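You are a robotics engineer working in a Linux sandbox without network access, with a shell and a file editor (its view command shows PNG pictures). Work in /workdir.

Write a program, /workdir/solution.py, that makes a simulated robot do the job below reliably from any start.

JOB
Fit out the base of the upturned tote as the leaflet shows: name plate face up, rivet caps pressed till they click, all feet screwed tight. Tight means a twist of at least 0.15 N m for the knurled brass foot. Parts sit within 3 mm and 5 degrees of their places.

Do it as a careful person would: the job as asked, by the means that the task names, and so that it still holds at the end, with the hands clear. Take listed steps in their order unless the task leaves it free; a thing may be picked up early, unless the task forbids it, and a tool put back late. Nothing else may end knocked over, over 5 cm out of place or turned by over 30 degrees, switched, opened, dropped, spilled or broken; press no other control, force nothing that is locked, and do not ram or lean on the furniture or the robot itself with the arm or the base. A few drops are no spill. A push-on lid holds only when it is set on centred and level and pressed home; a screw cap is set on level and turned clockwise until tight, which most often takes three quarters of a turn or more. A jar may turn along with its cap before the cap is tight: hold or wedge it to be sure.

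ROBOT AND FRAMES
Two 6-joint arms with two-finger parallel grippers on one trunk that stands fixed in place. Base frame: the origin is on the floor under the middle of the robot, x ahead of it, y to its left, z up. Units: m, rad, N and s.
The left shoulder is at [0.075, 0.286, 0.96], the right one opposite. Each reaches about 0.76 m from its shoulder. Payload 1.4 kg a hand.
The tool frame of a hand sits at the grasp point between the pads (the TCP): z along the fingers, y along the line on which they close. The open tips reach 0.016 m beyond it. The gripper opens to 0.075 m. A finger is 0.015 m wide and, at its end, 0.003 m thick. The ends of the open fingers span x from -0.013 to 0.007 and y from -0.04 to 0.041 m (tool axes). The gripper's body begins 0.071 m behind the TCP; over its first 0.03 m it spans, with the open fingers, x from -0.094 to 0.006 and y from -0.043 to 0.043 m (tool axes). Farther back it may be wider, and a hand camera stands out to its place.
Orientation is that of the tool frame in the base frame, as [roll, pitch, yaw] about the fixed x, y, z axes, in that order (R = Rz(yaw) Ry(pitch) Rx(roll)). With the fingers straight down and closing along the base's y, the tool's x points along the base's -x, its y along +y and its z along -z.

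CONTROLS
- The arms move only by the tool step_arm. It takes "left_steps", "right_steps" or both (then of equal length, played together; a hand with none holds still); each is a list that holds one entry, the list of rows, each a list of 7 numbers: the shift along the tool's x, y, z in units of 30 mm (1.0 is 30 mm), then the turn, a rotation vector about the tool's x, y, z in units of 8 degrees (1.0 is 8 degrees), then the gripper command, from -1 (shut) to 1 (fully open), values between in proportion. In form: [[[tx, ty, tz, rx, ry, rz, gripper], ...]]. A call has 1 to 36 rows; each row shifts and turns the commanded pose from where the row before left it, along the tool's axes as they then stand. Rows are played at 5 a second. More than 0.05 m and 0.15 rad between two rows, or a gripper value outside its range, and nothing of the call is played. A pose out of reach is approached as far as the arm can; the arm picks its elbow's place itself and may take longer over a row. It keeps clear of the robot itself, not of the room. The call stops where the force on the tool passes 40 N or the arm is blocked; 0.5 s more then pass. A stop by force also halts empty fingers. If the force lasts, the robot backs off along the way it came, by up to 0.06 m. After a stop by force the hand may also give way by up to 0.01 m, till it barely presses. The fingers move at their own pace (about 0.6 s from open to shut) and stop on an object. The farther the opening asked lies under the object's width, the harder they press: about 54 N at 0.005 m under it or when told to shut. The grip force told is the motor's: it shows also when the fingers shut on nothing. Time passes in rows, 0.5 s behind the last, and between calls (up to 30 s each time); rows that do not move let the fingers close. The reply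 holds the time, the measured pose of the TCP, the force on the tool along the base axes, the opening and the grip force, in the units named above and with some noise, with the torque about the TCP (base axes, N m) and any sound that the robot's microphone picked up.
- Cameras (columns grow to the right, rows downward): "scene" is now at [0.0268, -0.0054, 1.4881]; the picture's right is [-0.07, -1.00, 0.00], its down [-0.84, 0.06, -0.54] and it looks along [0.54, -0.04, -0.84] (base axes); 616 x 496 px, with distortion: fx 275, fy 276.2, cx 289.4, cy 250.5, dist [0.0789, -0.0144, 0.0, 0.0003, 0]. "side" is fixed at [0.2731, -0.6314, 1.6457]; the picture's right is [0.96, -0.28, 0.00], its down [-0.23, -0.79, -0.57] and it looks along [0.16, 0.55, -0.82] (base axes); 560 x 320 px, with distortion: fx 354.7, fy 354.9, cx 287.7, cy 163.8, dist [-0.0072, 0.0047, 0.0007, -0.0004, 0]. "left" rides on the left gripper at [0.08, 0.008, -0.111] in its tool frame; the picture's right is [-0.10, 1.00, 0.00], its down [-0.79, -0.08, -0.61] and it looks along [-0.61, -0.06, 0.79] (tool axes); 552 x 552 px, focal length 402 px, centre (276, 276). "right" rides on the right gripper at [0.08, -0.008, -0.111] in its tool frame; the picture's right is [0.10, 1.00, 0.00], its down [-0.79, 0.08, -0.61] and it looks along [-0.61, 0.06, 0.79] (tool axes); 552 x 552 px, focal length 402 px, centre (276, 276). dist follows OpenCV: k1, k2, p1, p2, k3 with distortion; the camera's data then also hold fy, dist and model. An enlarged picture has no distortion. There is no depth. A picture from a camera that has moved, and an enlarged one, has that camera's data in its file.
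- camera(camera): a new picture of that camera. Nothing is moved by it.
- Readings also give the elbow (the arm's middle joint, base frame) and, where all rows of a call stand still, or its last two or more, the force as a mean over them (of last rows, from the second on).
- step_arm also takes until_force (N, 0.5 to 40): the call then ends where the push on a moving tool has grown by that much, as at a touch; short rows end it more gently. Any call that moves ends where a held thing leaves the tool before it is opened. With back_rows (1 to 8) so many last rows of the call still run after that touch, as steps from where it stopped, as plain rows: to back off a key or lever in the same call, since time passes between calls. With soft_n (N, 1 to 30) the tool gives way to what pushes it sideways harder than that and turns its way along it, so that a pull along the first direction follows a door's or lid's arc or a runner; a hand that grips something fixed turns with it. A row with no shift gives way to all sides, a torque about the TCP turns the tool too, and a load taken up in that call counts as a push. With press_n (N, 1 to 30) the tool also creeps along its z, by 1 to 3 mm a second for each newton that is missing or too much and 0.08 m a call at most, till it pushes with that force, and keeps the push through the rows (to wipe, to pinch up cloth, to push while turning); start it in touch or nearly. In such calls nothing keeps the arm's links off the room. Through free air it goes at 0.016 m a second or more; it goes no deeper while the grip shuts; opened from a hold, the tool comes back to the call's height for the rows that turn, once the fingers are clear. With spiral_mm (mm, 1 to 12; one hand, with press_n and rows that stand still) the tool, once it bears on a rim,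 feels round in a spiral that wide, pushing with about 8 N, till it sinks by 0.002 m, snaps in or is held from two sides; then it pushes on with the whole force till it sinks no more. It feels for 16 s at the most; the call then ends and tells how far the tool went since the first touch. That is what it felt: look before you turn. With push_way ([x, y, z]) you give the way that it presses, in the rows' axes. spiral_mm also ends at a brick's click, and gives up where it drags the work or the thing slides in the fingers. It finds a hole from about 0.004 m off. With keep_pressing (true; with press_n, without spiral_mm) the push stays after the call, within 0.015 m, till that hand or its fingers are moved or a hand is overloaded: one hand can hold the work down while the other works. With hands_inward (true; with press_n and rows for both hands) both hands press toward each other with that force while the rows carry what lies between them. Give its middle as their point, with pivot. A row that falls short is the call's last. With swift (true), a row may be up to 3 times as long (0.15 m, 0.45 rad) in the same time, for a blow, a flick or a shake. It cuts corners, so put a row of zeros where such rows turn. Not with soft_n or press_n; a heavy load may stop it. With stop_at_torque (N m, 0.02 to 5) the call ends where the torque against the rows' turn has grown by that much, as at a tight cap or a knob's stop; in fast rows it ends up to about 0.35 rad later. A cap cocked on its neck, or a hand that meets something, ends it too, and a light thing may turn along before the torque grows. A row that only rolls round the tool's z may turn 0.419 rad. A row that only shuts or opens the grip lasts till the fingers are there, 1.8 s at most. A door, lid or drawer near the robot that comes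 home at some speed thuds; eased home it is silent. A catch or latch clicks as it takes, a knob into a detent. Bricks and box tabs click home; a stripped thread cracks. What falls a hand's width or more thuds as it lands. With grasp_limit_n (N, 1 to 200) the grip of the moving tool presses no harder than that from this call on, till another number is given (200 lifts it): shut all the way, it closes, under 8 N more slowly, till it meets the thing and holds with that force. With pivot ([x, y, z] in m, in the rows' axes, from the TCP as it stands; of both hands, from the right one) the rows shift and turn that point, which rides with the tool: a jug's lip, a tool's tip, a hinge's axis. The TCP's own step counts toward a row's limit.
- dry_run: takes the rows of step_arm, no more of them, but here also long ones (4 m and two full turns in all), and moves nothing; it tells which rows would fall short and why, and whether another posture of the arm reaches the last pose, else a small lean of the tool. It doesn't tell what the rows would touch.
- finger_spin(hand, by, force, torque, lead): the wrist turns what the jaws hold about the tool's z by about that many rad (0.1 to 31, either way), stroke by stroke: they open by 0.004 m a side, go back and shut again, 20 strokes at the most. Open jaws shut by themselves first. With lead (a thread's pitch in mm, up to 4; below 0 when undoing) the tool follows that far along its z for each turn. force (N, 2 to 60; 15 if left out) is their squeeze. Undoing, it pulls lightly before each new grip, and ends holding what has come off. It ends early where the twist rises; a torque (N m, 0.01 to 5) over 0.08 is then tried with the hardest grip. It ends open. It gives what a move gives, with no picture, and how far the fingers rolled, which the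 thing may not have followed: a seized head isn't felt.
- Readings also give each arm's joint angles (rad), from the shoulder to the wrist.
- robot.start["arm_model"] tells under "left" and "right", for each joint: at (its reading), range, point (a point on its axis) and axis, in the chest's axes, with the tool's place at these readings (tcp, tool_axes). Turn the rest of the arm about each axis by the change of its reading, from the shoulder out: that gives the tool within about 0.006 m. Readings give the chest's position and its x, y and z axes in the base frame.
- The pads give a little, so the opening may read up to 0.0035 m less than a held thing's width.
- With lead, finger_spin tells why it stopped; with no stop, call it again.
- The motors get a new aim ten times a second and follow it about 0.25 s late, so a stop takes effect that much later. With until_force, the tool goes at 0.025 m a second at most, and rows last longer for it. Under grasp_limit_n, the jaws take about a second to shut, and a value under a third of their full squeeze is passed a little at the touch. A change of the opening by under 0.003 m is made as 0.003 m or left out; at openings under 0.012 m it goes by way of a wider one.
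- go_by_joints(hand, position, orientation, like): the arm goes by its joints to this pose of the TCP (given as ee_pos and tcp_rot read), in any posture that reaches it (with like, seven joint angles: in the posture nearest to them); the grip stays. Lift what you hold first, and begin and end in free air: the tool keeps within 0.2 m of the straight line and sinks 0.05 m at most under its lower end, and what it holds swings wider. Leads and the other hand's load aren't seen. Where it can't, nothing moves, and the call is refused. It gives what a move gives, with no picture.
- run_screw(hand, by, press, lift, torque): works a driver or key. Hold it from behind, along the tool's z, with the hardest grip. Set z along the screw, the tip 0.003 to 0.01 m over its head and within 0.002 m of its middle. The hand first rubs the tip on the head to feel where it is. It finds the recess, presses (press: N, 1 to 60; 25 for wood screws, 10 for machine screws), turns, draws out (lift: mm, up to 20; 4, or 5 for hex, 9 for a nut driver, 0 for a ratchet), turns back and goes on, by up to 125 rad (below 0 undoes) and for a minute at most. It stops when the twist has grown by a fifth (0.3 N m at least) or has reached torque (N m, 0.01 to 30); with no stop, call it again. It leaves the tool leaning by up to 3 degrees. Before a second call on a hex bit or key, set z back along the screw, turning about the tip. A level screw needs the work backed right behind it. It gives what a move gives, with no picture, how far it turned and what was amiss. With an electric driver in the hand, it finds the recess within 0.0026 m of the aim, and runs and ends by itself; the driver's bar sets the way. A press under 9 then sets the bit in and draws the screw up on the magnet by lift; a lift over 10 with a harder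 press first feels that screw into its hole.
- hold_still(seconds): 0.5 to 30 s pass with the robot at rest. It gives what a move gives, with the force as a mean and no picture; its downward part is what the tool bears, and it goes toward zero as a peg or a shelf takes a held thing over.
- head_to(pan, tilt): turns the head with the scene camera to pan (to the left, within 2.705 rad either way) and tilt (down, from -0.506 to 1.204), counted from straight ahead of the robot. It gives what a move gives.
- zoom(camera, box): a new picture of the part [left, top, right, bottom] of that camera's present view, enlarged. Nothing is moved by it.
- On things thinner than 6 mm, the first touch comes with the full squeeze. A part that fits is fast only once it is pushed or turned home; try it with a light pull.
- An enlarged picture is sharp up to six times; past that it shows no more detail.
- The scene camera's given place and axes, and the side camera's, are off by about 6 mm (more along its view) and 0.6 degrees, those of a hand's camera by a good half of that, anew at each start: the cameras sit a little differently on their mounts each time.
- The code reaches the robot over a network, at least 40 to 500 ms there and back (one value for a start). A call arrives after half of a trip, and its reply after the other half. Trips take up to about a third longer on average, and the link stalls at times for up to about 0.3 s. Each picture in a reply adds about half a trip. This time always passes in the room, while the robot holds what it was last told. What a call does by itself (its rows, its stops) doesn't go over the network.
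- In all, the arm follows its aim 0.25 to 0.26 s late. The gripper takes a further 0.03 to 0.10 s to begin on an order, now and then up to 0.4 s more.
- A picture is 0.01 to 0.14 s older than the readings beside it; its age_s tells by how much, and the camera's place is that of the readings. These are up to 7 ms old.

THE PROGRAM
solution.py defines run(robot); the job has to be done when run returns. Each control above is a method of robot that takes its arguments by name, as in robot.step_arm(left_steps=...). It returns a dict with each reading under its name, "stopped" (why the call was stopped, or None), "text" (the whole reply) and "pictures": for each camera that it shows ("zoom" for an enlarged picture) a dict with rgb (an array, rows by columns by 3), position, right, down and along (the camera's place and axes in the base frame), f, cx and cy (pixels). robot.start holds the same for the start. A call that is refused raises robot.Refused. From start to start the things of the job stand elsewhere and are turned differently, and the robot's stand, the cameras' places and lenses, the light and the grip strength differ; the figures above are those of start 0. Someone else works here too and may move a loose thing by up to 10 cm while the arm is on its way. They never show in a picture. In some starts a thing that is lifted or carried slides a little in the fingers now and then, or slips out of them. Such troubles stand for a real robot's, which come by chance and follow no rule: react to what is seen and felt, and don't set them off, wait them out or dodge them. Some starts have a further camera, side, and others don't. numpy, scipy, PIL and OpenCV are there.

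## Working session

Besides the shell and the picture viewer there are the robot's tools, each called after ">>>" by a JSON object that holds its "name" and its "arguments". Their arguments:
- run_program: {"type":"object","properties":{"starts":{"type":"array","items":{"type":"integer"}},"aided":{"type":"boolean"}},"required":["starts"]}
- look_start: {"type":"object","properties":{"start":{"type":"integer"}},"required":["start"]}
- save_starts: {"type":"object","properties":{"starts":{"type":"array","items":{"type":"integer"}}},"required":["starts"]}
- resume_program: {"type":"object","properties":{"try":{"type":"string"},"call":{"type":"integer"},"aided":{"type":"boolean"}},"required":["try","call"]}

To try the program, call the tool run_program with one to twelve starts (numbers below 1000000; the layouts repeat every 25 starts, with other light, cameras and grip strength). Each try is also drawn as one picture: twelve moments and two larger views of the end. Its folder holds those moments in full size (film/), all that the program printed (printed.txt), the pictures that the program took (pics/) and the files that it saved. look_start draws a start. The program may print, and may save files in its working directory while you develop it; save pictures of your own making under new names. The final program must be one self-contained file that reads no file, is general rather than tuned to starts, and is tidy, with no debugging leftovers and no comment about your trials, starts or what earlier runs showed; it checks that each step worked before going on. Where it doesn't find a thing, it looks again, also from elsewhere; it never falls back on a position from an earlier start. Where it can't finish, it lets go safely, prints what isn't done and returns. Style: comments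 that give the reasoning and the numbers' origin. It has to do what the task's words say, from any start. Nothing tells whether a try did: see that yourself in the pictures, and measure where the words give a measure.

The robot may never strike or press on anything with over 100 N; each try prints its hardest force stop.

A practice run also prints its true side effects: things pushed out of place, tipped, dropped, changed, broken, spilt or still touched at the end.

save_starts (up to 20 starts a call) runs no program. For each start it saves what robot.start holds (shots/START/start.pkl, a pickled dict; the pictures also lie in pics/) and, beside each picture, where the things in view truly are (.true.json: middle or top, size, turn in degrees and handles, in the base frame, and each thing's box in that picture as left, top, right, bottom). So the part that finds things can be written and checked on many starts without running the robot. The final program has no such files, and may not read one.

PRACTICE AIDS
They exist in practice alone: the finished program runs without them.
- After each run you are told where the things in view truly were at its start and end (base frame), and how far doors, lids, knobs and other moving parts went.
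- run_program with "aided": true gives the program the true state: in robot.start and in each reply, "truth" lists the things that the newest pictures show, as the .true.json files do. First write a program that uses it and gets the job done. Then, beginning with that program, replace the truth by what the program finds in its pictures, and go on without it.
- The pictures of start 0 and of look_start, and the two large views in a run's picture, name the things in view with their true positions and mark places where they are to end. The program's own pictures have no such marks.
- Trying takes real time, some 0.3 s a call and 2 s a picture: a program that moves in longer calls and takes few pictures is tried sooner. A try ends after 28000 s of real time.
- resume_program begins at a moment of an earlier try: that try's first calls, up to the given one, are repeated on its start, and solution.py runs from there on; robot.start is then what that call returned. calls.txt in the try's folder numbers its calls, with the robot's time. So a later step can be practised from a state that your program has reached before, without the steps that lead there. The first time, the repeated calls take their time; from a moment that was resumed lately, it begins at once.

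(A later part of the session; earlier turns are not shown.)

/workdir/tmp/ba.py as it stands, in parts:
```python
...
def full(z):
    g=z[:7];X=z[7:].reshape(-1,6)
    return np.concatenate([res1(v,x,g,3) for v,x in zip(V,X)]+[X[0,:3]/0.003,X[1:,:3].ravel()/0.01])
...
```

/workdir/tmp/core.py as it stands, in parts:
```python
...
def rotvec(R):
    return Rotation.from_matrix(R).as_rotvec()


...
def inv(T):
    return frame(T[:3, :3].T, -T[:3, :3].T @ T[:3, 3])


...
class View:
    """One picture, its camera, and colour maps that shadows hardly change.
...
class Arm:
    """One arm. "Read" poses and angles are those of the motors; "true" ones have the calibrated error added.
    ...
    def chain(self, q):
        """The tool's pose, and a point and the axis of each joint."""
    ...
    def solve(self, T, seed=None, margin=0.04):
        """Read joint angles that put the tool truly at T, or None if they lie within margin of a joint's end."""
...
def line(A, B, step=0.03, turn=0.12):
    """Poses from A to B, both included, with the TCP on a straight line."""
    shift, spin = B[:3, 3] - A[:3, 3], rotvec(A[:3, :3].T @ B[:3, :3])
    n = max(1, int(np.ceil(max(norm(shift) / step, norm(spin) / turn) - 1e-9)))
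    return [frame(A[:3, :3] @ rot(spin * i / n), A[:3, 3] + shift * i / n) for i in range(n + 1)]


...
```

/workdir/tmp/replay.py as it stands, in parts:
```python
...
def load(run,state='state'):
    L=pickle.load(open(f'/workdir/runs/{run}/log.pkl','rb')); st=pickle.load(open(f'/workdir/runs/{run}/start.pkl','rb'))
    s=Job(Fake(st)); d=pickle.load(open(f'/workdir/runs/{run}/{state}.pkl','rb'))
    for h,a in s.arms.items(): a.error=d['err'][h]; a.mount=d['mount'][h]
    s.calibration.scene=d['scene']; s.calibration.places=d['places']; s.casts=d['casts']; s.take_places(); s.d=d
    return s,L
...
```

```bash
cd /workdir && cat src/c_view.py
```

```text
# ---------------------------------------------------------------------------------------------------------------
# Pictures
# ---------------------------------------------------------------------------------------------------------------
class View:
    """One picture, its camera, and colour maps that shadows hardly change.

    blue   = log(B/R): about -0.8 on leather, -0.5 on wood, 0 on grey things, +0.25 on the mat.
    yellow = log(G/R) - 0.42 blue: near 0 on all of those and 0.1 to 0.25 on brass.
    """

    def __init__(self, picture):
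        self.rgb = np.asarray(picture["rgb"])
        axes = np.array([picture["right"], picture["down"], picture["along"]], float).T
        self.told = frame(Rotation.from_matrix(axes).as_matrix(), picture["position"])
        self.T = self.told              # replaced by the calibrated pose where there is one
        self.f = float(picture["f"])
        self.focal = vec(self.f, picture.get("fy", self.f))
        self.centre = vec(picture["cx"], picture["cy"]) - 0.5
        self.dist = np.array(picture.get("dist", np.zeros(5)), float)
        smooth = np.log(cv2.GaussianBlur(self.rgb.astype(np.float32) + 4, (0, 0), 0.7))
        self.light = smooth.mean(2)
        self.blue = smooth[..., 2] - smooth[..., 0]
        self.yellow = smooth[..., 1] - smooth[..., 0] - 0.42 * self.blue
        self.hidden = np.zeros(self.light.shape, np.uint8)

    def balance(self, cast):
        """Takes out the camera's colour cast."""
        self.blue, self.yellow = self.blue - np.float32(cast[0]), self.yellow - np.float32(cast[1])

    def pixels(self, X):
        """Pixels of points in the camera's frame."""
        n = X[..., :2] / np.maximum(X[..., 2:], 1e-3)
        if self.dist.any():
            k1, k2, _, _, k3 = self.dist
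            r2 = np.minimum((n ** 2).sum(-1, keepdims=True), 3.0)
            n = n * (1 + r2 * (k1 + r2 * (k2 + r2 * k3)))
        return n * self.focal + self.centre

    def project(self, points):
        return self.pixels(apply(inv(self.T), points))

    def rays(self, uv):
        """Directions through pixels, in the camera's frame, scaled to z = 1."""
        n = (np.asarray(uv, float) - self.centre) / self.focal
        if self.dist.any():
            n = cv2.undistortPoints(n.reshape(-1, 1, 2), np.eye(3), self.dist).reshape(n.shape)
        return np.concatenate([n, np.ones_like(n[..., :1])], -1)

    def on_level(self, uv, z):
        """Where the rays through pixels meet the height z."""
        d = self.rays(uv) @ self.T[:3, :3].T
        return self.T[:3, 3] + d * (z - self.T[2, 3]) / np.minimum(d[..., 2:], -1e-3)

    def sample(self, image, uv):
        """Values of a map at a grid of pixels; NaN outside the picture."""
        uv = uv.astype(np.float32)
        return cv2.remap(image, uv[..., 0], uv[..., 1], cv2.INTER_LINEAR,
                         borderMode=cv2.BORDER_CONSTANT, borderValue=(np.nan,) * 4)


class Rectangle:
    """A level rectangle of known size and height whose sides can be followed in a picture."""

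    def __init__(self, half, z, pitch, response):
        self.z, self.pitch, self.response = z, pitch, response
        # Middle, direction, outward normal and half length of each side.
        self.sides = ([(vec(0, s * half[1], 0), vec(1, 0, 0), vec(0, s, 0), half[0]) for s in (1, -1)]
                      + [(vec(s * half[0], 0, 0), vec(0, 1, 0), vec(s, 0, 0), half[1]) for s in (1, -1)])
        self.points = np.array([(side, *(middle + t * along)) for side, (middle, along, _, length) in enumerate(self.sides)
                                for t in np.arange(-length, length, 6 * pitch)])

    def marks(self, view, C, reach, slant):
        """Points on the sides as rows (side, x/z, y/z). C is the rectangle's supposed pose in the camera. The strip
        round each side is laid flat and searched for the best straight line within reach (m) and slant (rad)."""
        marks = []
        step = self.pitch * (0.2 if reach < 0.006 else 0.5)
        for side, (middle, along, out, half) in enumerate(self.sides):
            t = np.arange(-half + 0.004, half - 0.004, self.pitch)
            width = reach + half * slant + 6 * self.pitch
            d = np.arange(-width, width, step)
            X = apply(C, middle + t[:, None, None] * along + d[None, :, None] * out)
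            uv = np.where(X[..., 2:] > 0.03, view.pixels(X), -9)
            shown = view.sample(1 - view.hidden.astype(np.float32), uv) > 0.99
            maps = [cv2.blur(np.nan_to_num(view.sample(image, uv)), (1, 5)) for image in (view.blue, view.yellow, view.light)]
            margin = round(4 * self.pitch / step)
            shown = cv2.erode(shown.astype(np.uint8), np.ones((5, 2 * margin + 1)), borderValue=0) > 0
            response = np.where(shown, self.response(*maps, lambda image, by: np.roll(image, -round(by / step), 1)), 0)
            best = (1.2, None, None)    # about ten rows of a clear line
            for s in np.arange(-slant, slant + 1e-9, step / half):
                shear = np.float32([[1, s * self.pitch / step, s * t[0] / step], [0, 1, 0]])
                score = cv2.warpAffine(np.minimum(response, 0.25).astype(np.float32), shear, response.shape[::-1],
                                       flags=cv2.INTER_LINEAR | cv2.WARP_INVERSE_MAP).sum(0) * (np.abs(d) <= reach)
                if score.max() > best[0]:
                    best = (score.max(), s, d[score.argmax()])
            if best[1] is None:
                continue
            near = np.abs(d[None] - best[2] - best[1] * t[:, None]) < 2 * self.pitch
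            weight = response ** 2 * near * (shown | ~near).all(1, keepdims=True)
            for i in range(0, len(t), 6):
                w = weight[i:i + 6]
                if (w.max(1) > 0.04 ** 2).sum() >= 4:
                    X = apply(C, middle + (along * (w.sum(1) @ t[i:i + 6]) + out * (w.sum(0) @ d)) / w.sum())
                    marks.append((side, X[0] / X[2], X[1] / X[2]))
        return np.array(marks).reshape(-1, 3)

    def errors(self, marks, C, f):
        """Pixel distances of the marks from the sides, if the rectangle lies at C."""
        lines = np.array([np.cross(apply(C, middle), C[:3, :3] @ along) for middle, along, _, _ in self.sides])
        lines = (lines / np.linalg.norm(lines[:, :2], axis=1)[:, None])[marks[:, 0].astype(int)]
        return ((lines[:, :2] * marks[:, 1:]).sum(1) + lines[:, 2]) * f

    def information(self, marks, C, f):
        """The information matrix of the pose C, for a small motion in the camera's axes. A mark is good to 0.2 px, but
        a whole view to no better than 0.3 mm and 0.1 degrees, which is what the calibration leaves unexplained."""
        errors = self.errors(marks, C, f)
        J = np.array([self.errors(marks, nudge(d * 1e-6) @ C, f) - errors for d in np.eye(6)]).T / 1e-6 / 0.2
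        return np.linalg.inv(np.linalg.inv(J.T @ J + np.eye(6)) + np.diag(np.r_[[0.0003] * 3, rad([0.1] * 3)] ** 2))

    def fit(self, view, C, reach=0.008):
        """The pose in the camera, its information matrix and the number of sides seen; or None."""
        doubt = np.r_[[reach / 2] * 3, [reach * 2] * 3]
        x = np.zeros(6)
        for window in [reach] * (reach > 0.012) + [min(reach, 0.008), 0.002]:
            marks = self.marks(view, nudge(x) @ C, window, window / self.sides[0][3] * 0.8)
            if len(marks) < 8:
                return None
            x = least_squares(lambda x: np.r_[self.errors(marks, nudge(x) @ C, view.f) / 0.2, x / doubt], x,
                              x_scale=doubt, loss="soft_l1", f_scale=2, max_nfev=30).x
        C = nudge(x) @ C
        marks = marks[np.abs(self.errors(marks, C, view.f)) < 0.6]
        seen = np.bincount(marks[:, 0].astype(int), minlength=4) >= 4
        marks = marks[seen[marks[:, 0].astype(int)]]
        return (C, self.information(marks, C, view.f), int(seen.sum())) if seen.any() else None


def seam_response(blue, yellow, light, beyond):
    """A pale ridge with the same leather on both flanks."""
    flanks = np.array([beyond(blue, by) for by in (0.0024, -0.0024, 0.0036, -0.0036)])
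    leather = (flanks.max(0) < -0.35) & (np.ptp(flanks, axis=0) < 0.17) & (np.abs(yellow) < 0.13)
    return np.maximum(blue - flanks.max(0) - 0.03, 0) * leather


def mat_response(blue, yellow, light, beyond):
    """A step from the blue mat to wood, which is lighter than the runners and less yellow than brass."""
    inner, outer = ([beyond(image, by) for image in (blue, yellow, light)] for by in (-0.005, 0.005))
    mat_to_wood = (inner[0] > -0.1) & (inner[0] - outer[0] > 0.3) & (outer[2] > inner[2] - 0.1) & (outer[1] - inner[1] < 0.09)
    return np.maximum(beyond(blue, -0.001) - beyond(blue, 0.001) - 0.03, 0) * mat_to_wood


SEAM = Rectangle(STITCH_HALF, TOTE_Z, 0.001, seam_response)
MAT = Rectangle(MAT_HALF, BOARD_Z, 0.002, mat_response)


def aim_at_mat(view, C):
    """The turn of the camera, within 8 degrees, that best lays the mat's sides (at C) on steps from blue to wood."""
    inner, outer = (apply(C, [p + by * MAT.sides[int(side)][2] for side, *p in MAT.points]) for by in (-0.012, 0.012))
    blue = cv2.GaussianBlur(np.clip(view.blue, -0.3, 0.1), (0, 0), view.f / 150) + np.where(view.hidden, np.nan, 0).astype(np.float32)
    turns = rad(np.array(list(itertools.product(np.arange(-8, 8.1, 0.7), np.arange(-8, 8.1, 0.7), np.arange(-7, 7.1, 1.4)))))
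    R = Rotation.from_rotvec(turns).as_matrix().transpose(0, 2, 1)
    score = np.nansum(view.sample(blue, view.pixels(inner @ R)) - view.sample(blue, view.pixels(outer @ R)), 1)
    return frame(rot(turns[np.argmax(score - 60 * (turns ** 2).sum(1))]))


def fingertips(view, M, width):
    """Rays to the corners of both fingertips, or None unless both stand dark against plain wood or leather."""
    rays = []
    for side in (-1, 1):
        u, v = view.pixels(apply(M, TIP_CORNER * (1, side, 1) + (0, side * width / 2, 0))).round().astype(int)
        patch = view.rgb[v - 28:v + 36, u - 30:u + 30, 0].astype(np.float32)
        patch = cv2.resize(cv2.GaussianBlur(patch, (0, 0), 0.5), None, fx=8, fy=8, interpolation=cv2.INTER_CUBIC)
        finger, ground = np.percentile(patch, (4, 60))
        dark = cv2.morphologyEx((patch < (finger + ground) / 2).astype(np.uint8), cv2.MORPH_OPEN, np.ones((9, 9)))
        _, labels = cv2.connectedComponents(dark)
        if ground < 1.7 * finger or not labels[-1].any():
            return None
        rows, columns = np.nonzero(labels == np.bincount(labels[-1][labels[-1] > 0]).argmax())
        top, middle = rows.min(), int(columns[rows < rows.min() + 16].mean())
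        if top < 56 or not 56 < middle < patch.shape[1] - 56 or top > len(patch) - 56 or (rows < top + 24).sum() > 1400:
            return None
        beyond = patch[top - 56:top - 20, middle - 56:middle + 56]
        if beyond.min() < 0.75 * beyond.max() or view.blue[v - 28 + (top - 36) // 8, u - 30 + middle // 8] > -0.25:
            return None
        # The edge lies halfway between the brightness of the finger and that of the ground just beyond it.
        window = patch[top - 32:top + 48, middle - 48:middle + 48]
        rows, columns = np.nonzero(window < (np.median(beyond) + np.percentile(window, 5)) / 2)
        tip = vec(middle - 48 + columns[rows < rows.min() + 16].mean() + 0.5, top - 32 + rows.min()) / 8 - 0.5
        rays.append(view.rays(tip + (u - 30, v - 28)))
    return np.array(rays)


def patches(view, image, z, half, pitch):
    """Yields (contrast, pose) of the level rectangles at the height z that stand out most in a map, best first. The
    contrast is taken against the most similar of the four neighbouring strips, so that corners and bands count little."""
    middle, reach = vec(0.45, -0.07, z), 0.62
    grid = middle + np.stack(np.meshgrid(*[np.arange(-reach, reach, pitch)] * 2, [0.0]), -1)[:, :, 0]
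    uv = np.where(apply(inv(view.T), grid)[..., 2:] > 0.03, view.project(grid), -9)
    level = np.nan_to_num(view.sample(np.where(view.hidden, 0, image).astype(np.float32), uv))
    (a, b), rim = np.round(half / pitch).astype(int), int(np.ceil((0.003 + 0.1 * half[1]) / pitch))
    best, yaws = np.full(level.shape, -np.inf), np.zeros(level.shape)
    for yaw in np.arange(-180, 0, 2) if a > b else [0]:
        turn = cv2.getRotationMatrix2D((reach / pitch,) * 2, float(yaw), 1)
        turned = cv2.warpAffine(level, turn, level.shape)
        sides, ends = cv2.blur(turned, (2 * a + 1, 2 * rim + 1)), cv2.blur(turned, (2 * rim + 1, 2 * b + 1))
        around = np.max([np.roll(strips, way * (n + rim + 2), axis) for way in (-1, 1)
                         for strips, n, axis in ((sides, b, 0), (ends, a, 1))], 0)
        contrast = cv2.warpAffine(cv2.blur(turned, (2 * a + 1, 2 * b + 1)) - around, turn, level.shape, flags=cv2.WARP_INVERSE_MAP)
        yaws, best = np.where(contrast > best, rad(yaw), yaws), np.maximum(contrast, best)
    best[(np.abs(grid - middle)[..., :2] > (0.35, 0.6 - half[0])).any(-1)] = -np.inf
    while True:
        at = np.unravel_index(best.argmax(), best.shape)
        T = flat(*grid[at], yaws[at])
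        yield best[at], T
        best[(np.abs(apply(inv(T), grid)[..., :2]) < 1.5 * half + 0.004).all(-1)] = -np.inf
```

```bash
cd /workdir && cat tmp/replay.py | head -60; cat tools/build.py; cat > tmp/fr1.py <<'E'
import sys,pickle; sys.path.insert(0,'/workdir/tmp')
from core import *
np.set_printoptions(precision=2,suppress=True,linewidth=220)
for st,hand in ((7,'right'),(6,'left')):
    out,start=pickle.load(open(f'/workdir/runs/038_start{st}/fr.pkl','rb'))
    arm=Arm(start,hand,View(start['pictures'][hand]))
    arm.error[:]=0
    print(st,len(out))
    prev=None
    for tag,n,cmd,read,q,F in out[:45]:
        # command joint angles
        off=inv(arm.chain(q)[0])@read
        qc=arm.solve(cmd@inv(off),q,margin=-0.2)
        T,pts,ax=arm.chain(q)
        J=np.vstack([np.cross(ax,T[:3,3]-pts).T,ax.T])
        d=np.r_[cmd[:3,3]-read[:3,3],rotvec(cmd[:3,:3]@read[:3,:3].T)]
        lag=np.linalg.solve(J,d)
        if prev is not None:
            dc=np.r_[cmd[:3,3]-prev[0][:3,3],rotvec(cmd[:3,:3]@prev[0][:3,:3].T)]; dr=np.r_[read[:3,3]-prev[1][:3,3],rotvec(read[:3,:3]@prev[1][:3,:3].T)]
            print(tag,n,'dcmd',dc[:3]*1000,'dread',dr[:3]*1000,'dqc',np.linalg.solve(J,dc)*1000,'dq',np.linalg.solve(J,dr)*1000,'lag',lag*1000)
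        prev=cmd,read
    break
E
python3 tmp/fr1.py
```

```text
import sys,pickle,time; sys.path.insert(0,'/workdir/tmp')
import core
from core import *
np.set_printoptions(precision=3,suppress=True,linewidth=200)
class Fake:
    def __init__(s,start): s.start=start
def load(run,state='state'):
    L=pickle.load(open(f'/workdir/runs/{run}/log.pkl','rb')); st=pickle.load(open(f'/workdir/runs/{run}/start.pkl','rb'))
    s=Job(Fake(st)); d=pickle.load(open(f'/workdir/runs/{run}/{state}.pkl','rb'))
    for h,a in s.arms.items(): a.error=d['err'][h]; a.mount=d['mount'][h]
    s.calibration.scene=d['scene']; s.calibration.places=d['places']; s.casts=d['casts']; s.take_places(); s.d=d
    return s,L
def view_of(s,l):
    v=View(l['pic']); v.balance(s.casts.get(l['cam'],(0,0))); v.stance=None
    if l['cam'] in s.arms:
        a=s.arms[l['cam']]; v.told=l['read']@a.mount if 'read' in l else v.told; v.stance=stance_at(a,l['q'],l['way']); v.hidden=finger_mask(v,inv(a.camera_in_tool),l['width'])
    v.T=s.calibration.camera(v); return v
def restore(s):
    d=s.d; b=s.bench; K={k.name:k for k in (FOOT,CAP,PLATE,RUNNER)}
    def thing(n,T,cov): t=Thing(K.get(n),T); t.covariance=cov; return t
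    b.board=d['board']; b.tote=thing(None,*d['tote']); b.loose=[thing(*p) for p in d['loose']]; b.fitted=[(K[n],T) for n,T in d['fitted']]
    s.held=d['held'] and thing(*d['held']); s.H=d['H']; return b
import glob,sys
src=''.join(open(f).read() for f in sorted(glob.glob('/workdir/src/*.py')))
open('/workdir/tmp/core.py','w').write(src)
if len(sys.argv)>1:
    src+='\n\n'+''.join(open(f).read() for f in sys.argv[1:])
open('/workdir/solution.py','w').write(src)
7 182
ramp2 1 dcmd [0. 0. 1.] dread [1.7 0.5 0.2] dqc [-0.    1.15 -6.08  4.93 -0.   -0.  ] dq [-0.96  3.96 -8.67 -0.29  0.26  0.03] lag [ 1.01  3.53 -0.21 -4.13 -3.   -7.54]
ramp2 1 dcmd [0. 0. 1.] dread [0.7 0.2 1.5] dqc [ 0.    1.24 -6.25  5.01 -0.   -0.  ] dq [ -0.22   5.17 -15.43   9.26   0.    -2.22] lag [ 1.22 -0.45  9.08 -8.42 -3.02 -5.32]
ramp2 1 dcmd [ 0. -0.  1.] dread [0.1 0.  0.4] dqc [-0.    1.23 -6.22  4.99 -0.   -0.  ] dq [ 0.06  1.11 -3.59  2.48 -0.04 -1.94] lag [ 1.15 -0.3   6.39 -5.88 -2.98 -3.38]
ramp2 1 dcmd [0. 0. 1.] dread [-0.4 -0.6 -0.1] dqc [ 0.    1.24 -6.25  5.01  0.    0.  ] dq [-0.71  0.22  0.48  2.3  -0.16 -0.71] lag [ 1.86  0.7  -0.29 -3.19 -2.82 -2.68]
ramp2 1 dcmd [0. 0. 1.] dread [0.3 0.3 1.8] dqc [ 0.    1.33 -6.41  5.08  0.    0.  ] dq [  0.25   1.99 -11.14   7.15   0.1    0.25] lag [ 1.61  0.03  4.44 -5.25 -2.92 -2.93]
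ramp2 1 dcmd [-0.  0. -1.] dread [ 0.   0.2 -1. ] dqc [ 0.   -1.28  6.32 -5.04  0.    0.  ] dq [ 0.37 -0.55  5.01 -4.46  0.01  0.37] lag [ 1.25 -0.66  5.67 -5.8  -2.92 -3.3 ]
ramp2 1 dcmd [ 0. -0. -1.] dread [ 0.  -0.1 -0.1] dqc [-0.   -1.28  6.32 -5.04 -0.   -0.  ] dq [-0.18 -0.49  1.29 -0.79 -0.   -0.18] lag [  1.43  -1.44  10.7  -10.04  -2.91  -3.12]
ramp2 1 dcmd [ 0.  0. -1.] dread [-0.9  0.  -2.4] dqc [ 0.   -1.18  6.13 -4.95  0.    0.  ] dq [ 0.9   1.57  7.82 -3.39 -0.27  0.9 ] lag [  0.54  -4.02   8.67 -11.44  -2.64  -4.02]
ramp2 1 dcmd [ 0. -0. -1.] dread [ 0.4 -0.8 -1.1] dqc [-0.   -1.15  6.08 -4.93 -0.   -0.  ] dq [-1.93 -0.13  4.82 -3.69 -0.08 -1.93] lag [  2.47  -5.01   9.89 -12.65  -2.59  -2.09]
ramp2 1 dcmd [ 0.  0. -1.] dread [ 0.   1.  -0.5] dqc [ 0.   -1.13  6.04 -4.91  0.    0.  ] dq [ 2.08 -3.43  7.5  -8.06  0.2   0.08] lag [ 0.38 -2.67  8.36 -9.48 -2.75 -2.17]
ramp2 1 dcmd [ 0. -0. -1.] dread [ 0.6 -0.7 -1.5] dqc [-0.   -1.06  5.91 -4.85 -0.   -0.  ] dq [-2.16  2.63  1.64 -2.28 -0.1  -0.16] lag [  2.55  -6.28  12.47 -11.96  -2.66  -2.01]
ramp2 1 dcmd [ 0.  0. -1.] dread [ 0.5 -0.4 -0.2] dqc [ 0.   -1.06  5.91 -4.85  0.    0.  ] dq [-1.12  2.93 -4.27  2.33 -0.09 -3.12] lag [  3.67 -10.28  22.66 -19.14  -2.59   1.11]
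ramp2 1 dcmd [-0. -0. -1.] dread [-0.9  0.5 -3.8] dqc [ 0.   -0.88  5.57 -4.69  0.    0.  ] dq [  1.95  -9.83  32.36 -24.53   0.12   1.94] lag [ 1.72 -0.79 -5.17  1.19 -2.7  -0.83]
ramp2 1 dcmd [ 0.  0. -1.] dread [-0.3 -0.2 -0.7] dqc [ 0.   -0.87  5.54 -4.68  0.    0.  ] dq [-0.03 -2.97  8.08 -5.11 -0.   -0.03] lag [ 1.76  1.29 -7.67  1.61 -2.69 -0.79]
ramp2 1 dcmd [-0.  0. -1.] dread [ 0.1  0.2 -1.4] dqc [ 0.   -0.81  5.44 -4.63  0.    0.  ] dq [ 0.22  3.15  0.33 -1.47 -0.09  0.22] lag [ 1.54 -2.74 -2.45 -1.58 -2.6  -1.02]
ramp2 1 dcmd [-0. -0.  1.] dread [0. 0. 0.] dqc [-0.    0.81 -5.44  4.63 -0.   -0.  ] dq [ 0.  0.  0.  0. -0.  0.] lag [ 1.54 -1.92 -7.9   3.05 -2.6  -1.02]
ramp2 1 dcmd [ 0. -0.  1.] dread [0.  0.  0.1] dqc [-0.    0.81 -5.44  4.63 -0.   -0.  ] dq [ 0.    0.08 -0.54  0.46  0.    0.  ] lag [  1.54  -1.19 -12.79   7.21  -2.6   -1.02]
ramp2 1 dcmd [0. 0. 1.] dread [-0.6 -0.3  0.7] dqc [-0.    0.85 -5.5   4.66 -0.   -0.  ] dq [ 0.1  -2.24  1.34  1.89 -0.04  0.1 ] lag [  1.44   1.99 -19.82  10.06  -2.56  -1.12]
ramp2 1 dcmd [-0. -0.  1.] dread [ 0.2 -0.3  0.8] dqc [ 0.    0.86 -5.52  4.67  0.    0.  ] dq [-0.77  0.8  -4.61  3.81 -0.01 -0.77] lag [  2.21   2.1  -20.79  10.94  -2.57  -0.34]
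ramp2 1 dcmd [0. 0. 1.] dread [0.4 0.3 2.3] dqc [ 0.    0.95 -5.7   4.75  0.    0.  ] dq [  0.16   0.81 -11.13   7.32   0.14   0.15] lag [  2.05   2.61 -16.02   8.64  -2.69  -0.49]
ramp0 1 dcmd [1. 0. 0.] dread [0.7 1.  3.4] dqc [ -1.11   5.78 -10.29   4.5   -0.03  -1.11] dq [ 1.38 -3.11 -9.47  3.59  0.39 -0.63] lag [ -0.44  11.81 -17.39   9.8   -3.1   -0.97]
ramp0 1 dcmd [ 1. -0.  0.] dread [ 1.5 -0.5  0.7] dqc [ -1.11   5.84 -10.41   4.57  -0.03  -1.11] dq [ -2.72   4.56 -11.23   4.67   0.06  -0.72] lag [  1.18  13.19 -16.77   9.8   -3.2   -1.34]
ramp0 1 dcmd [ 1. -0.  0.] dread [1.  0.6 0.3] dqc [ -1.1    5.97 -10.69   4.71  -0.03  -1.1 ] dq [ -0.     8.49 -16.39   7.9   -0.    -0.  ] lag [  0.07  10.89 -11.53   6.86  -3.22  -2.45]
ramp0 1 dcmd [ 1. -0.  0.] dread [ 1.  -0.1  0.2] dqc [ -1.1    6.1  -10.95   4.85  -0.03  -1.1 ] dq [ -1.28   5.99 -11.55   5.56  -0.04  -1.28] lag [  0.26  11.14 -11.23   6.32  -3.21  -2.26]
ramp0 1 dcmd [ 1. -0.  0.] dread [0.9 0.5 0.2] dqc [ -1.09   6.24 -11.23   4.99  -0.03  -1.09] dq [ -0.06   6.04 -11.83   4.79   0.04  -0.06] lag [ -0.78  11.48 -10.94   6.69  -3.28  -3.3 ]
ramp0 1 dcmd [-1. -0.  0.] dread [1.  0.5 0.5] dqc [ 1.09 -6.32 11.39 -5.07  0.03  1.09] dq [-0.14  3.72 -9.16  2.45  0.12 -0.14] lag [ 0.45  1.5   9.46 -0.74 -3.37 -2.06]
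ramp0 1 dcmd [-1. -0.  0.] dread [-2.2 -0.4 -3.8] dqc [ 1.1  -6.17 11.11 -4.94  0.02  1.1 ] dq [ 1.5   0.47 16.32 -4.79 -0.49  1.51] lag [ 0.06 -4.89  3.88 -0.77 -2.87 -2.48]
ramp0 1 dcmd [-1.  0.  0.] dread [-1.4  0.1 -0.4] dqc [ 1.1  -6.04 10.85 -4.81  0.02  1.1 ] dq [ 1.77 -3.58  8.52 -1.94 -0.12  0.77] lag [-0.6  -7.32  6.15 -3.6  -2.72 -2.15]
ramp0 1 dcmd [-1.  0.  0.] dread [-1.6 -0.6 -0.2] dqc [ 1.11 -5.87 10.5  -4.63  0.02  1.11] dq [  0.66 -10.13  19.07  -7.95  -0.03   0.66] lag [-0.15 -2.96 -2.66 -0.14 -2.66 -1.7 ]
ramp0 1 dcmd [-1. -0.  0.] dread [-0.5 -0.3 -0.3] dqc [ 1.11 -5.8  10.35 -4.55  0.02  1.11] dq [ 0.02 -5.84 11.47 -6.63  0.05  0.02] lag [ 0.94 -2.94 -3.75  1.93 -2.69 -0.62]
ramp0 1 dcmd [-1.  0.  0.] dread [-0.6 -0.2 -0.1] dqc [ 1.11 -5.71 10.18 -4.46  0.02  1.11] dq [ 0.3  -4.22  7.91 -3.69  0.    0.3 ] lag [ 1.75 -4.48 -1.42  1.14 -2.68  0.2 ]
ramp0 1 dcmd [-1. -0.  0.] dread [-0.8  0.1  0.1] dqc [ 1.11 -5.64 10.03 -4.38  0.02  1.11] dq [ 1.07 -4.08  6.85 -2.77  0.02  1.07] lag [ 1.79 -6.05  1.76 -0.48 -2.68  0.24]
ramp0 1 dcmd [-1. -0.  0.] dread [-0.5  0.4 -0.2] dqc [ 1.12 -5.64 10.02 -4.38  0.02  1.12] dq [ 1.28 -0.09  1.11 -0.03 -0.03  1.28] lag [  1.64 -11.59  10.63  -4.81  -2.62   0.08]
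ramp0 1 dcmd [-1.  0.  0.] dread [-1.9 -0.9  0.6] dqc [ 1.12 -5.45  9.62 -4.17  0.02  1.12] dq [  0.49 -14.34  22.75  -9.41   0.06   0.49] lag [ 2.28 -2.47 -3.02  0.71 -2.65  0.73]
ramp0 1 dcmd [-1. -0.  0.] dread [-0.7 -0.3 -0.5] dqc [ 1.12 -5.4   9.51 -4.11  0.02  1.12] dq [ 0.22 -3.69  8.65 -3.97 -0.04  0.22] lag [ 3.19 -4.19 -2.15  0.57 -2.59  1.64]
ramp0 1 dcmd [1. 0. 0.] dread [ 0.  -0.3 -0.2] dqc [-1.12  5.4  -9.52  4.12 -0.02 -1.12] dq [-0.55 -1.15  2.82 -1.68 -0.01 -0.55] lag [  2.62   2.33 -14.45   6.35  -2.6    1.07]
ramp0 1 dcmd [1. 0. 0.] dread [0.  0.  0.1] dqc [-1.12  5.4  -9.52  4.12 -0.02 -1.12] dq [ 0.    0.08 -0.54  0.46  0.    0.  ] lag [  1.5    7.66 -23.44  10.    -2.62  -0.06]
ramp0 1 dcmd [1. 0. 0.] dread [1.7 0.2 1.8] dqc [-1.12  5.47 -9.64  4.17 -0.03 -1.12] dq [-1.5   0.96 -9.98  2.02  0.32 -0.51] lag [  1.88  12.36 -23.44  12.29  -2.96  -0.66]
ramp0 1 dcmd [ 1. -0.  0.] dread [1.2 0.1 1.4] dqc [-1.12  5.54 -9.79  4.24 -0.03 -1.12] dq [-1.24  0.64 -7.49  1.86  0.25  0.75] lag [  2.01  17.44 -26.07  14.85  -3.24  -2.52]
ramp0 1 dcmd [ 1. -0.  0.] dread [ 0.8  0.3 -0.1] dqc [-1.11  5.6  -9.91  4.31 -0.03 -1.11] dq [-0.17  5.42 -9.18  3.76 -0.06 -2.17] lag [  1.06  17.77 -27.12  15.57  -3.21  -1.47]
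rand1 1 dcmd [0.69 1.64 0.66] dread [1.6 1.8 1.5] dqc [  2.25  10.67 -21.69  11.02   0.06   2.25] dq [  1.52  17.53 -37.29  19.76   0.04   1.52] lag [  1.77  11.67 -13.11   7.65  -3.2   -0.76]
rand1 1 dcmd [-3.3   0.17  0.23] dread [-2.4 -0.1 -4.1] dqc [  3.99 -17.99  31.1  -13.09   0.07   3.99] dq [ 2.48 -0.78 19.57 -7.8  -0.52  0.49] lag [ 3.28 -5.65 -1.32  2.2  -2.62  2.73]
rand1 1 dcmd [ 1.53 -0.65 -0.16] dread [ 0.3 -0.8 -0.1] dqc [ -2.9    6.34 -10.62   4.28  -0.05  -2.9 ] dq [-1.98 -1.18  2.5  -1.32  0.    0.02] lag [  2.36   1.85 -14.41   7.78  -2.67  -0.19]
rand1 1 dcmd [ 1.66 -1.11  0.36] dread [1.9 0.2 3.2] dqc [ -3.88   6.2  -12.52   6.31  -0.09  -3.87] dq [ -1.59   0.89 -15.82   5.93   0.37  -1.6 ] lag [  0.08   7.45 -11.62   8.39  -3.14  -2.46]
```

```bash
cd /workdir && cat > tmp/fr2.py <<'E'
import sys,pickle; sys.path.insert(0,'/workdir/tmp')
from core import *
import matplotlib; matplotlib.use('Agg'); import matplotlib.pyplot as plt
np.set_printoptions(precision=2,suppress=True,linewidth=220)
fig,axs=plt.subplots(7,2,figsize=(20,16))
for c,(st,hand) in enumerate(((7,'right'),(6,'left'))):
    out,start=pickle.load(open(f'/workdir/runs/038_start{st}/fr.pkl','rb'))
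    arm=Arm(start,hand,View(start['pictures'][hand]))
    arm.error[:]=0
    Q=[];QC=[];P=[];PC=[]
    out=[o for o in out if o[0]!='go']
    for tag,n,cmd,read,q,F in out:
        T,pts,ax=arm.chain(q)
        J=np.vstack([np.cross(ax,T[:3,3]-pts).T,ax.T])
        d=np.r_[cmd[:3,3]-read[:3,3],rotvec(cmd[:3,:3]@read[:3,:3].T)]
        Q.append(q); QC.append(q+np.linalg.solve(J,d)); P.append(read[:3,3]); PC.append(cmd[:3,3])
    Q,QC,P,PC=map(np.array,(Q,QC,P,PC))
    for A,B in ((Q,QC),(P,PC)):
        for sl in (slice(0,90),slice(90,180)):
            m=B[sl].mean(0); A[sl]-=m; B[sl]-=m
    for j in range(4):
        axs[j,c].plot(Q[:,j]*1000,'.-'); axs[j,c].plot(QC[:,j]*1000,'r-',lw=.7); axs[j,c].grid(); axs[j,c].set_ylabel(f'q{j}')
    for j in range(3):
        axs[4+j,c].plot(P[:,j]*1000,'.-'); axs[4+j,c].plot(PC[:,j]*1000,'r-',lw=.7); axs[4+j,c].grid(); axs[4+j,c].set_ylabel('xyz'[j])
    print(out[0][4],out[100][4])
plt.tight_layout(); plt.savefig('/workdir/tmp/fr.png',dpi=80)
E
python3 tmp/fr2.py
```

```text
Traceback (most recent call last):
  File "/workdir/tmp/fr2.py", line 3, in <module>
    import matplotlib; matplotlib.use('Agg'); import matplotlib.pyplot as plt
    ^^^^^^^^^^^^^^^^^
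ModuleNotFoundError: No module named 'matplotlib'
```

```bash
cd /workdir && cat > tmp/plot.py <<'E'
import numpy as np,cv2
def plot(series,w=900,h=170,label='',xs=None):
    img=np.full((h,w,3),255,np.uint8); lo=min(np.min(s) for s in series); hi=max(np.max(s) for s in series)+1e-9
    cols=[(200,0,0),(0,0,220),(0,150,0),(0,140,200)]
    for s,c in zip(series,cols):
        x=np.linspace(40,w-5,len(s)) if xs is None else 40+(np.array(xs)-min(xs))/(max(xs)-min(xs))*(w-45)
        p=np.c_[x,h-8-(np.array(s)-lo)/(hi-lo)*(h-16)].astype(np.int32)
        if xs is None: cv2.polylines(img,[p],False,c,1,cv2.LINE_AA)
        for q in p: cv2.circle(img,tuple(map(int,q)),2 if c==cols[0] else 1,c,-1)
    cv2.putText(img,f'{hi:.1f}',(0,14),0,.4,(0,0,0)); cv2.putText(img,f'{lo:.1f}',(0,h-4),0,.4,(0,0,0)); cv2.putText(img,label,(0,h//2),0,.5,(0,0,0))
    cv2.line(img,(0,h-1),(w,h-1),(128,128,128))
    return img
E
python3 - <<'E'
s=open('/workdir/tmp/fr2.py').read()
s=s.replace("import matplotlib; matplotlib.use('Agg'); import matplotlib.pyplot as plt","from plot import plot").replace("fig,axs=plt.subplots(7,2,figsize=(20,16))","cols=[]")
a=s.index("    for j in range(4)"); s=s[:a]+"""    cols.append(np.vstack([plot([Q[:,j]*1000,QC[:,j]*1000],label=f'q{j}') for j in range(4)]+[plot([P[:,j]*1000,PC[:,j]*1000],label='xyz'[j]) for j in range(3)]))
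    print(out[0][4],out[100][4])
cv2.imwrite('/workdir/tmp/fr.png',np.hstack(cols))
"""
open('/workdir/tmp/fr2.py','w').write(s)
E
python3 tmp/fr2.py
```

```text
[0.54 0.83 0.81 1.48 1.57 0.05] [0.5  0.61 1.22 0.84 1.8  0.45]
[0.46 0.7  1.03 1.38 1.57 0.96] [0.5  0.6  1.24 0.83 1.8  0.45]
```

View /workdir/tmp/fr.png

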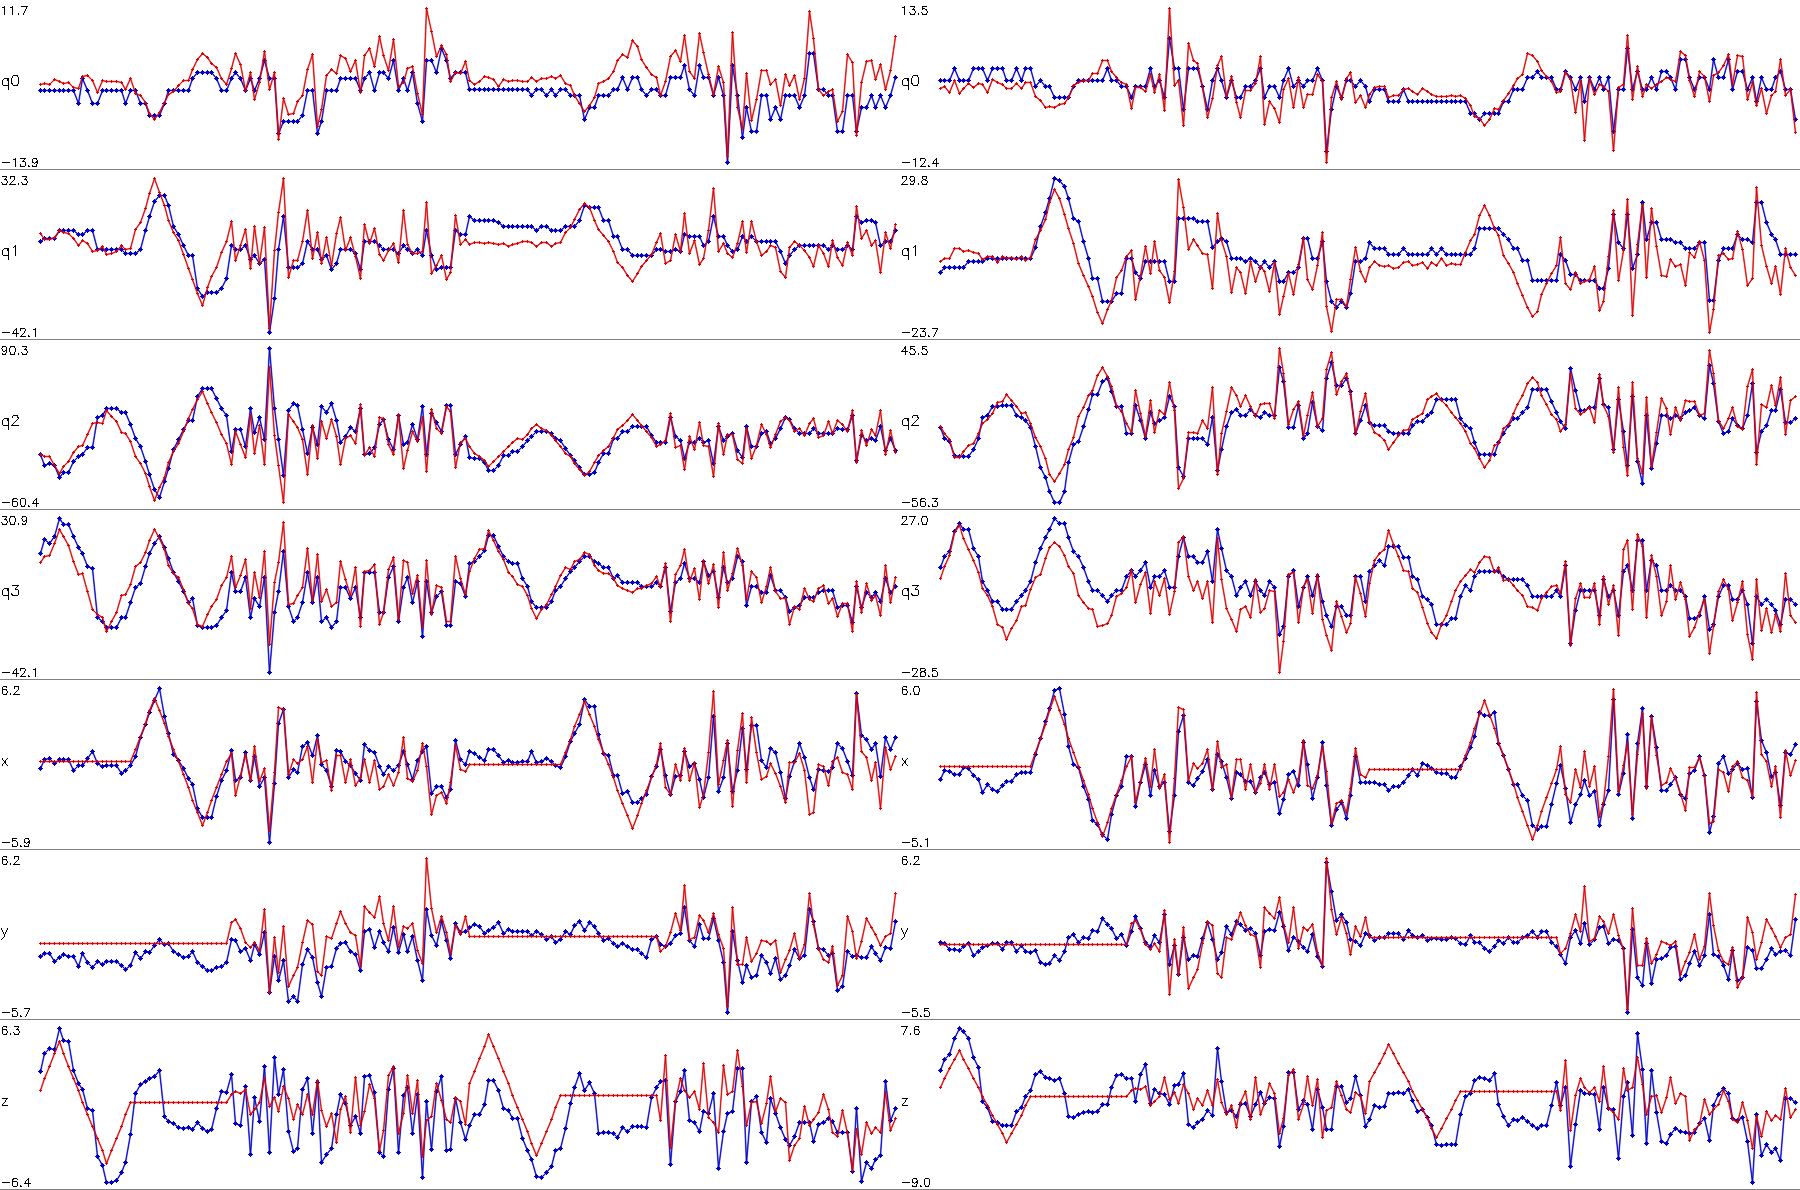

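```bash
cd /workdir && cat > tmp/fr3.py <<'E'
import sys,pickle; sys.path.insert(0,'/workdir/tmp')
from core import *
from plot import plot
np.set_printoptions(precision=2,suppress=True,linewidth=220)
cols=[]
for c,(st,hand) in enumerate(((7,'right'),(6,'left'))):
    out,start=pickle.load(open(f'/workdir/runs/038_start{st}/fr.pkl','rb'))
    arm=Arm(start,hand,View(start['pictures'][hand]))
    arm.error[:]=0
    out=[o for o in out if o[0]!='go']
    for sl in (slice(0,90),slice(90,180)):
        o=out[sl]; q0=np.mean([x[4] for x in o],0); T,pts,ax=arm.chain(q0)
        J=np.vstack([np.cross(ax,T[:3,3]-pts).T,ax.T]); ref=o[0][3]
        f=lambda P:np.linalg.solve(J,np.r_[P[:3,3]-ref[:3,3],rotvec(P[:3,:3]@ref[:3,:3].T)])*1000
        Q=np.array([f(x[3]) for x in o]); QC=np.array([f(x[2]) for x in o]); QR=np.array([x[4]-o[0][4] for x in o])*1000
        print(st,q0,'pose-derived vs read joints sd',(Q-QR).std(0))
        # x: pull before the step (command new - q old); y: step made
        cols.append(np.vstack([plot([np.diff(Q[:,j])],450,260,f'q{j}',xs=QC[1:,j]-Q[:-1,j]) for j in range(4)]))
        res=[]
        for j in range(6):
            x=QC[1:,j]-Q[:-1,j]; y=np.diff(Q[:,j])
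            g=lambda p:p[2]*(np.maximum(x-p[0],0)+np.minimum(x-p[1],0))-y
            r=least_squares(g,[x.mean()+2,x.mean()-2,1]); res.append(r.fun)
            print('  j',j,'upper,lower,gain',r.x,'res sd',r.fun.std().round(2),'x range',x.min().round(),x.max().round())
        res=np.array(res).T; e=(res@J.T)[:,:3]; print('  tcp res sd',e.std(0),'ramp',e[:39].std(0),'rand1',e[39:64].std(0),'rand4',e[64:].std(0),' no model',((QC-Q)@J.T)[:,:3].std(0))
cv2.imwrite('/workdir/tmp/fr.png',np.hstack(cols))
E
python3 tmp/fr3.py
```

```text
7 [0.54 0.83 0.83 1.46 1.57 0.05] pose-derived vs read joints sd [0.66 1.36 2.56 1.76 0.59 0.84]
  j 0 upper,lower,gain [2.3  1.31 0.67] res sd 1.06 x range -9.0 18.0
  j 1 upper,lower,gain [13.65 -4.14  0.94] res sd 2.78 x range -37.0 45.0
  j 2 upper,lower,gain [  1.02 -17.99   1.02] res sd 7.56 x range -98.0 79.0
  j 3 upper,lower,gain [ 9.06 -0.86  0.95] res sd 4.89 x range -38.0 50.0
  j 4 upper,lower,gain [-0.76 -4.76  1.  ] res sd 0.51 x range -3.0 -1.0
  j 5 upper,lower,gain [ 2.24 -2.36  0.7 ] res sd 0.98 x range -12.0 15.0
  tcp res sd [0.62 0.53 1.3 ] ramp [0.41 0.5  1.13] rand1 [0.67 0.47 1.05] rand4 [0.71 0.61 1.6 ]  no model [0.78 0.75 1.9 ]
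7 [0.5  0.61 1.23 0.83 1.8  0.45] pose-derived vs read joints sd [0.6  0.84 1.41 1.3  0.9  0.76]
  j 0 upper,lower,gain [4.12 1.71 0.8 ] res sd 1.09 x range -8.0 21.0
  j 1 upper,lower,gain [ 4.11 -8.93  0.73] res sd 1.77 x range -25.0 27.0
  j 2 upper,lower,gain [ 6.77 -4.31  0.93] res sd 3.56 x range -46.0 42.0
  j 3 upper,lower,gain [ 2.9  -3.27  0.92] res sd 1.95 x range -26.0 21.0
  j 4 upper,lower,gain [ 7.89 -0.71  2.19] res sd 0.96 x range -2.0 10.0
  j 5 upper,lower,gain [ 4.9  -1.39  1.07] res sd 0.98 x range -9.0 18.0
  tcp res sd [0.62 0.47 0.72] ramp [0.45 0.34 0.56] rand1 [0.73 0.54 0.94] rand4 [0.58 0.51 0.63]  no model [0.96 0.93 1.83]
6 [0.46 0.71 1.03 1.38 1.57 0.96] pose-derived vs read joints sd [0.66 1.05 2.03 1.5  0.67 0.94]
  j 0 upper,lower,gain [-0.21 -1.66  0.74] res sd 1.2 x range -15.0 16.0
  j 1 upper,lower,gain [ 1.75 -8.19  0.69] res sd 2.19 x range -25.0 34.0
  j 2 upper,lower,gain [5.56 4.57 0.76] res sd 4.3 x range -49.0 43.0
  j 3 upper,lower,gain [-4.88 -6.92  0.67] res sd 2.56 x range -30.0 19.0
  j 4 upper,lower,gain [ 0.45 -3.55  1.  ] res sd 0.79 x range -3.0 -0.0
  j 5 upper,lower,gain [ 2.01 -3.16  0.93] res sd 1.1 x range -15.0 15.0
  tcp res sd [0.53 0.61 0.88] ramp [0.55 0.51 0.91] rand1 [0.42 0.65 0.91] rand4 [0.58 0.62 0.69]  no model [0.68 0.92 1.71]
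6 [0.5  0.6  1.24 0.82 1.8  0.45] pose-derived vs read joints sd [0.68 1.04 1.66 1.48 0.89 0.99]
  j 0 upper,lower,gain [ 0.45 -0.47  0.69] res sd 1.17 x range -10.0 8.0
  j 1 upper,lower,gain [  4.39 -14.1    1.05] res sd 1.99 x range -33.0 21.0
  j 2 upper,lower,gain [10.2  -6.2   1.04] res sd 4.36 x range -58.0 59.0
  j 3 upper,lower,gain [ 4.19 -6.14  0.97] res sd 2.38 x range -31.0 27.0
  j 4 upper,lower,gain [3.09 3.59 0.25] res sd 1.02 x range -0.0 8.0
  j 5 upper,lower,gain [ 0.3  -4.68  0.87] res sd 1.16 x range -11.0 6.0
  tcp res sd [0.68 0.65 1.1 ] ramp [0.56 0.33 0.94] rand1 [0.81 0.64 1.08] rand4 [0.64 0.81 1.2 ]  no model [0.87 0.75 2.14]
```

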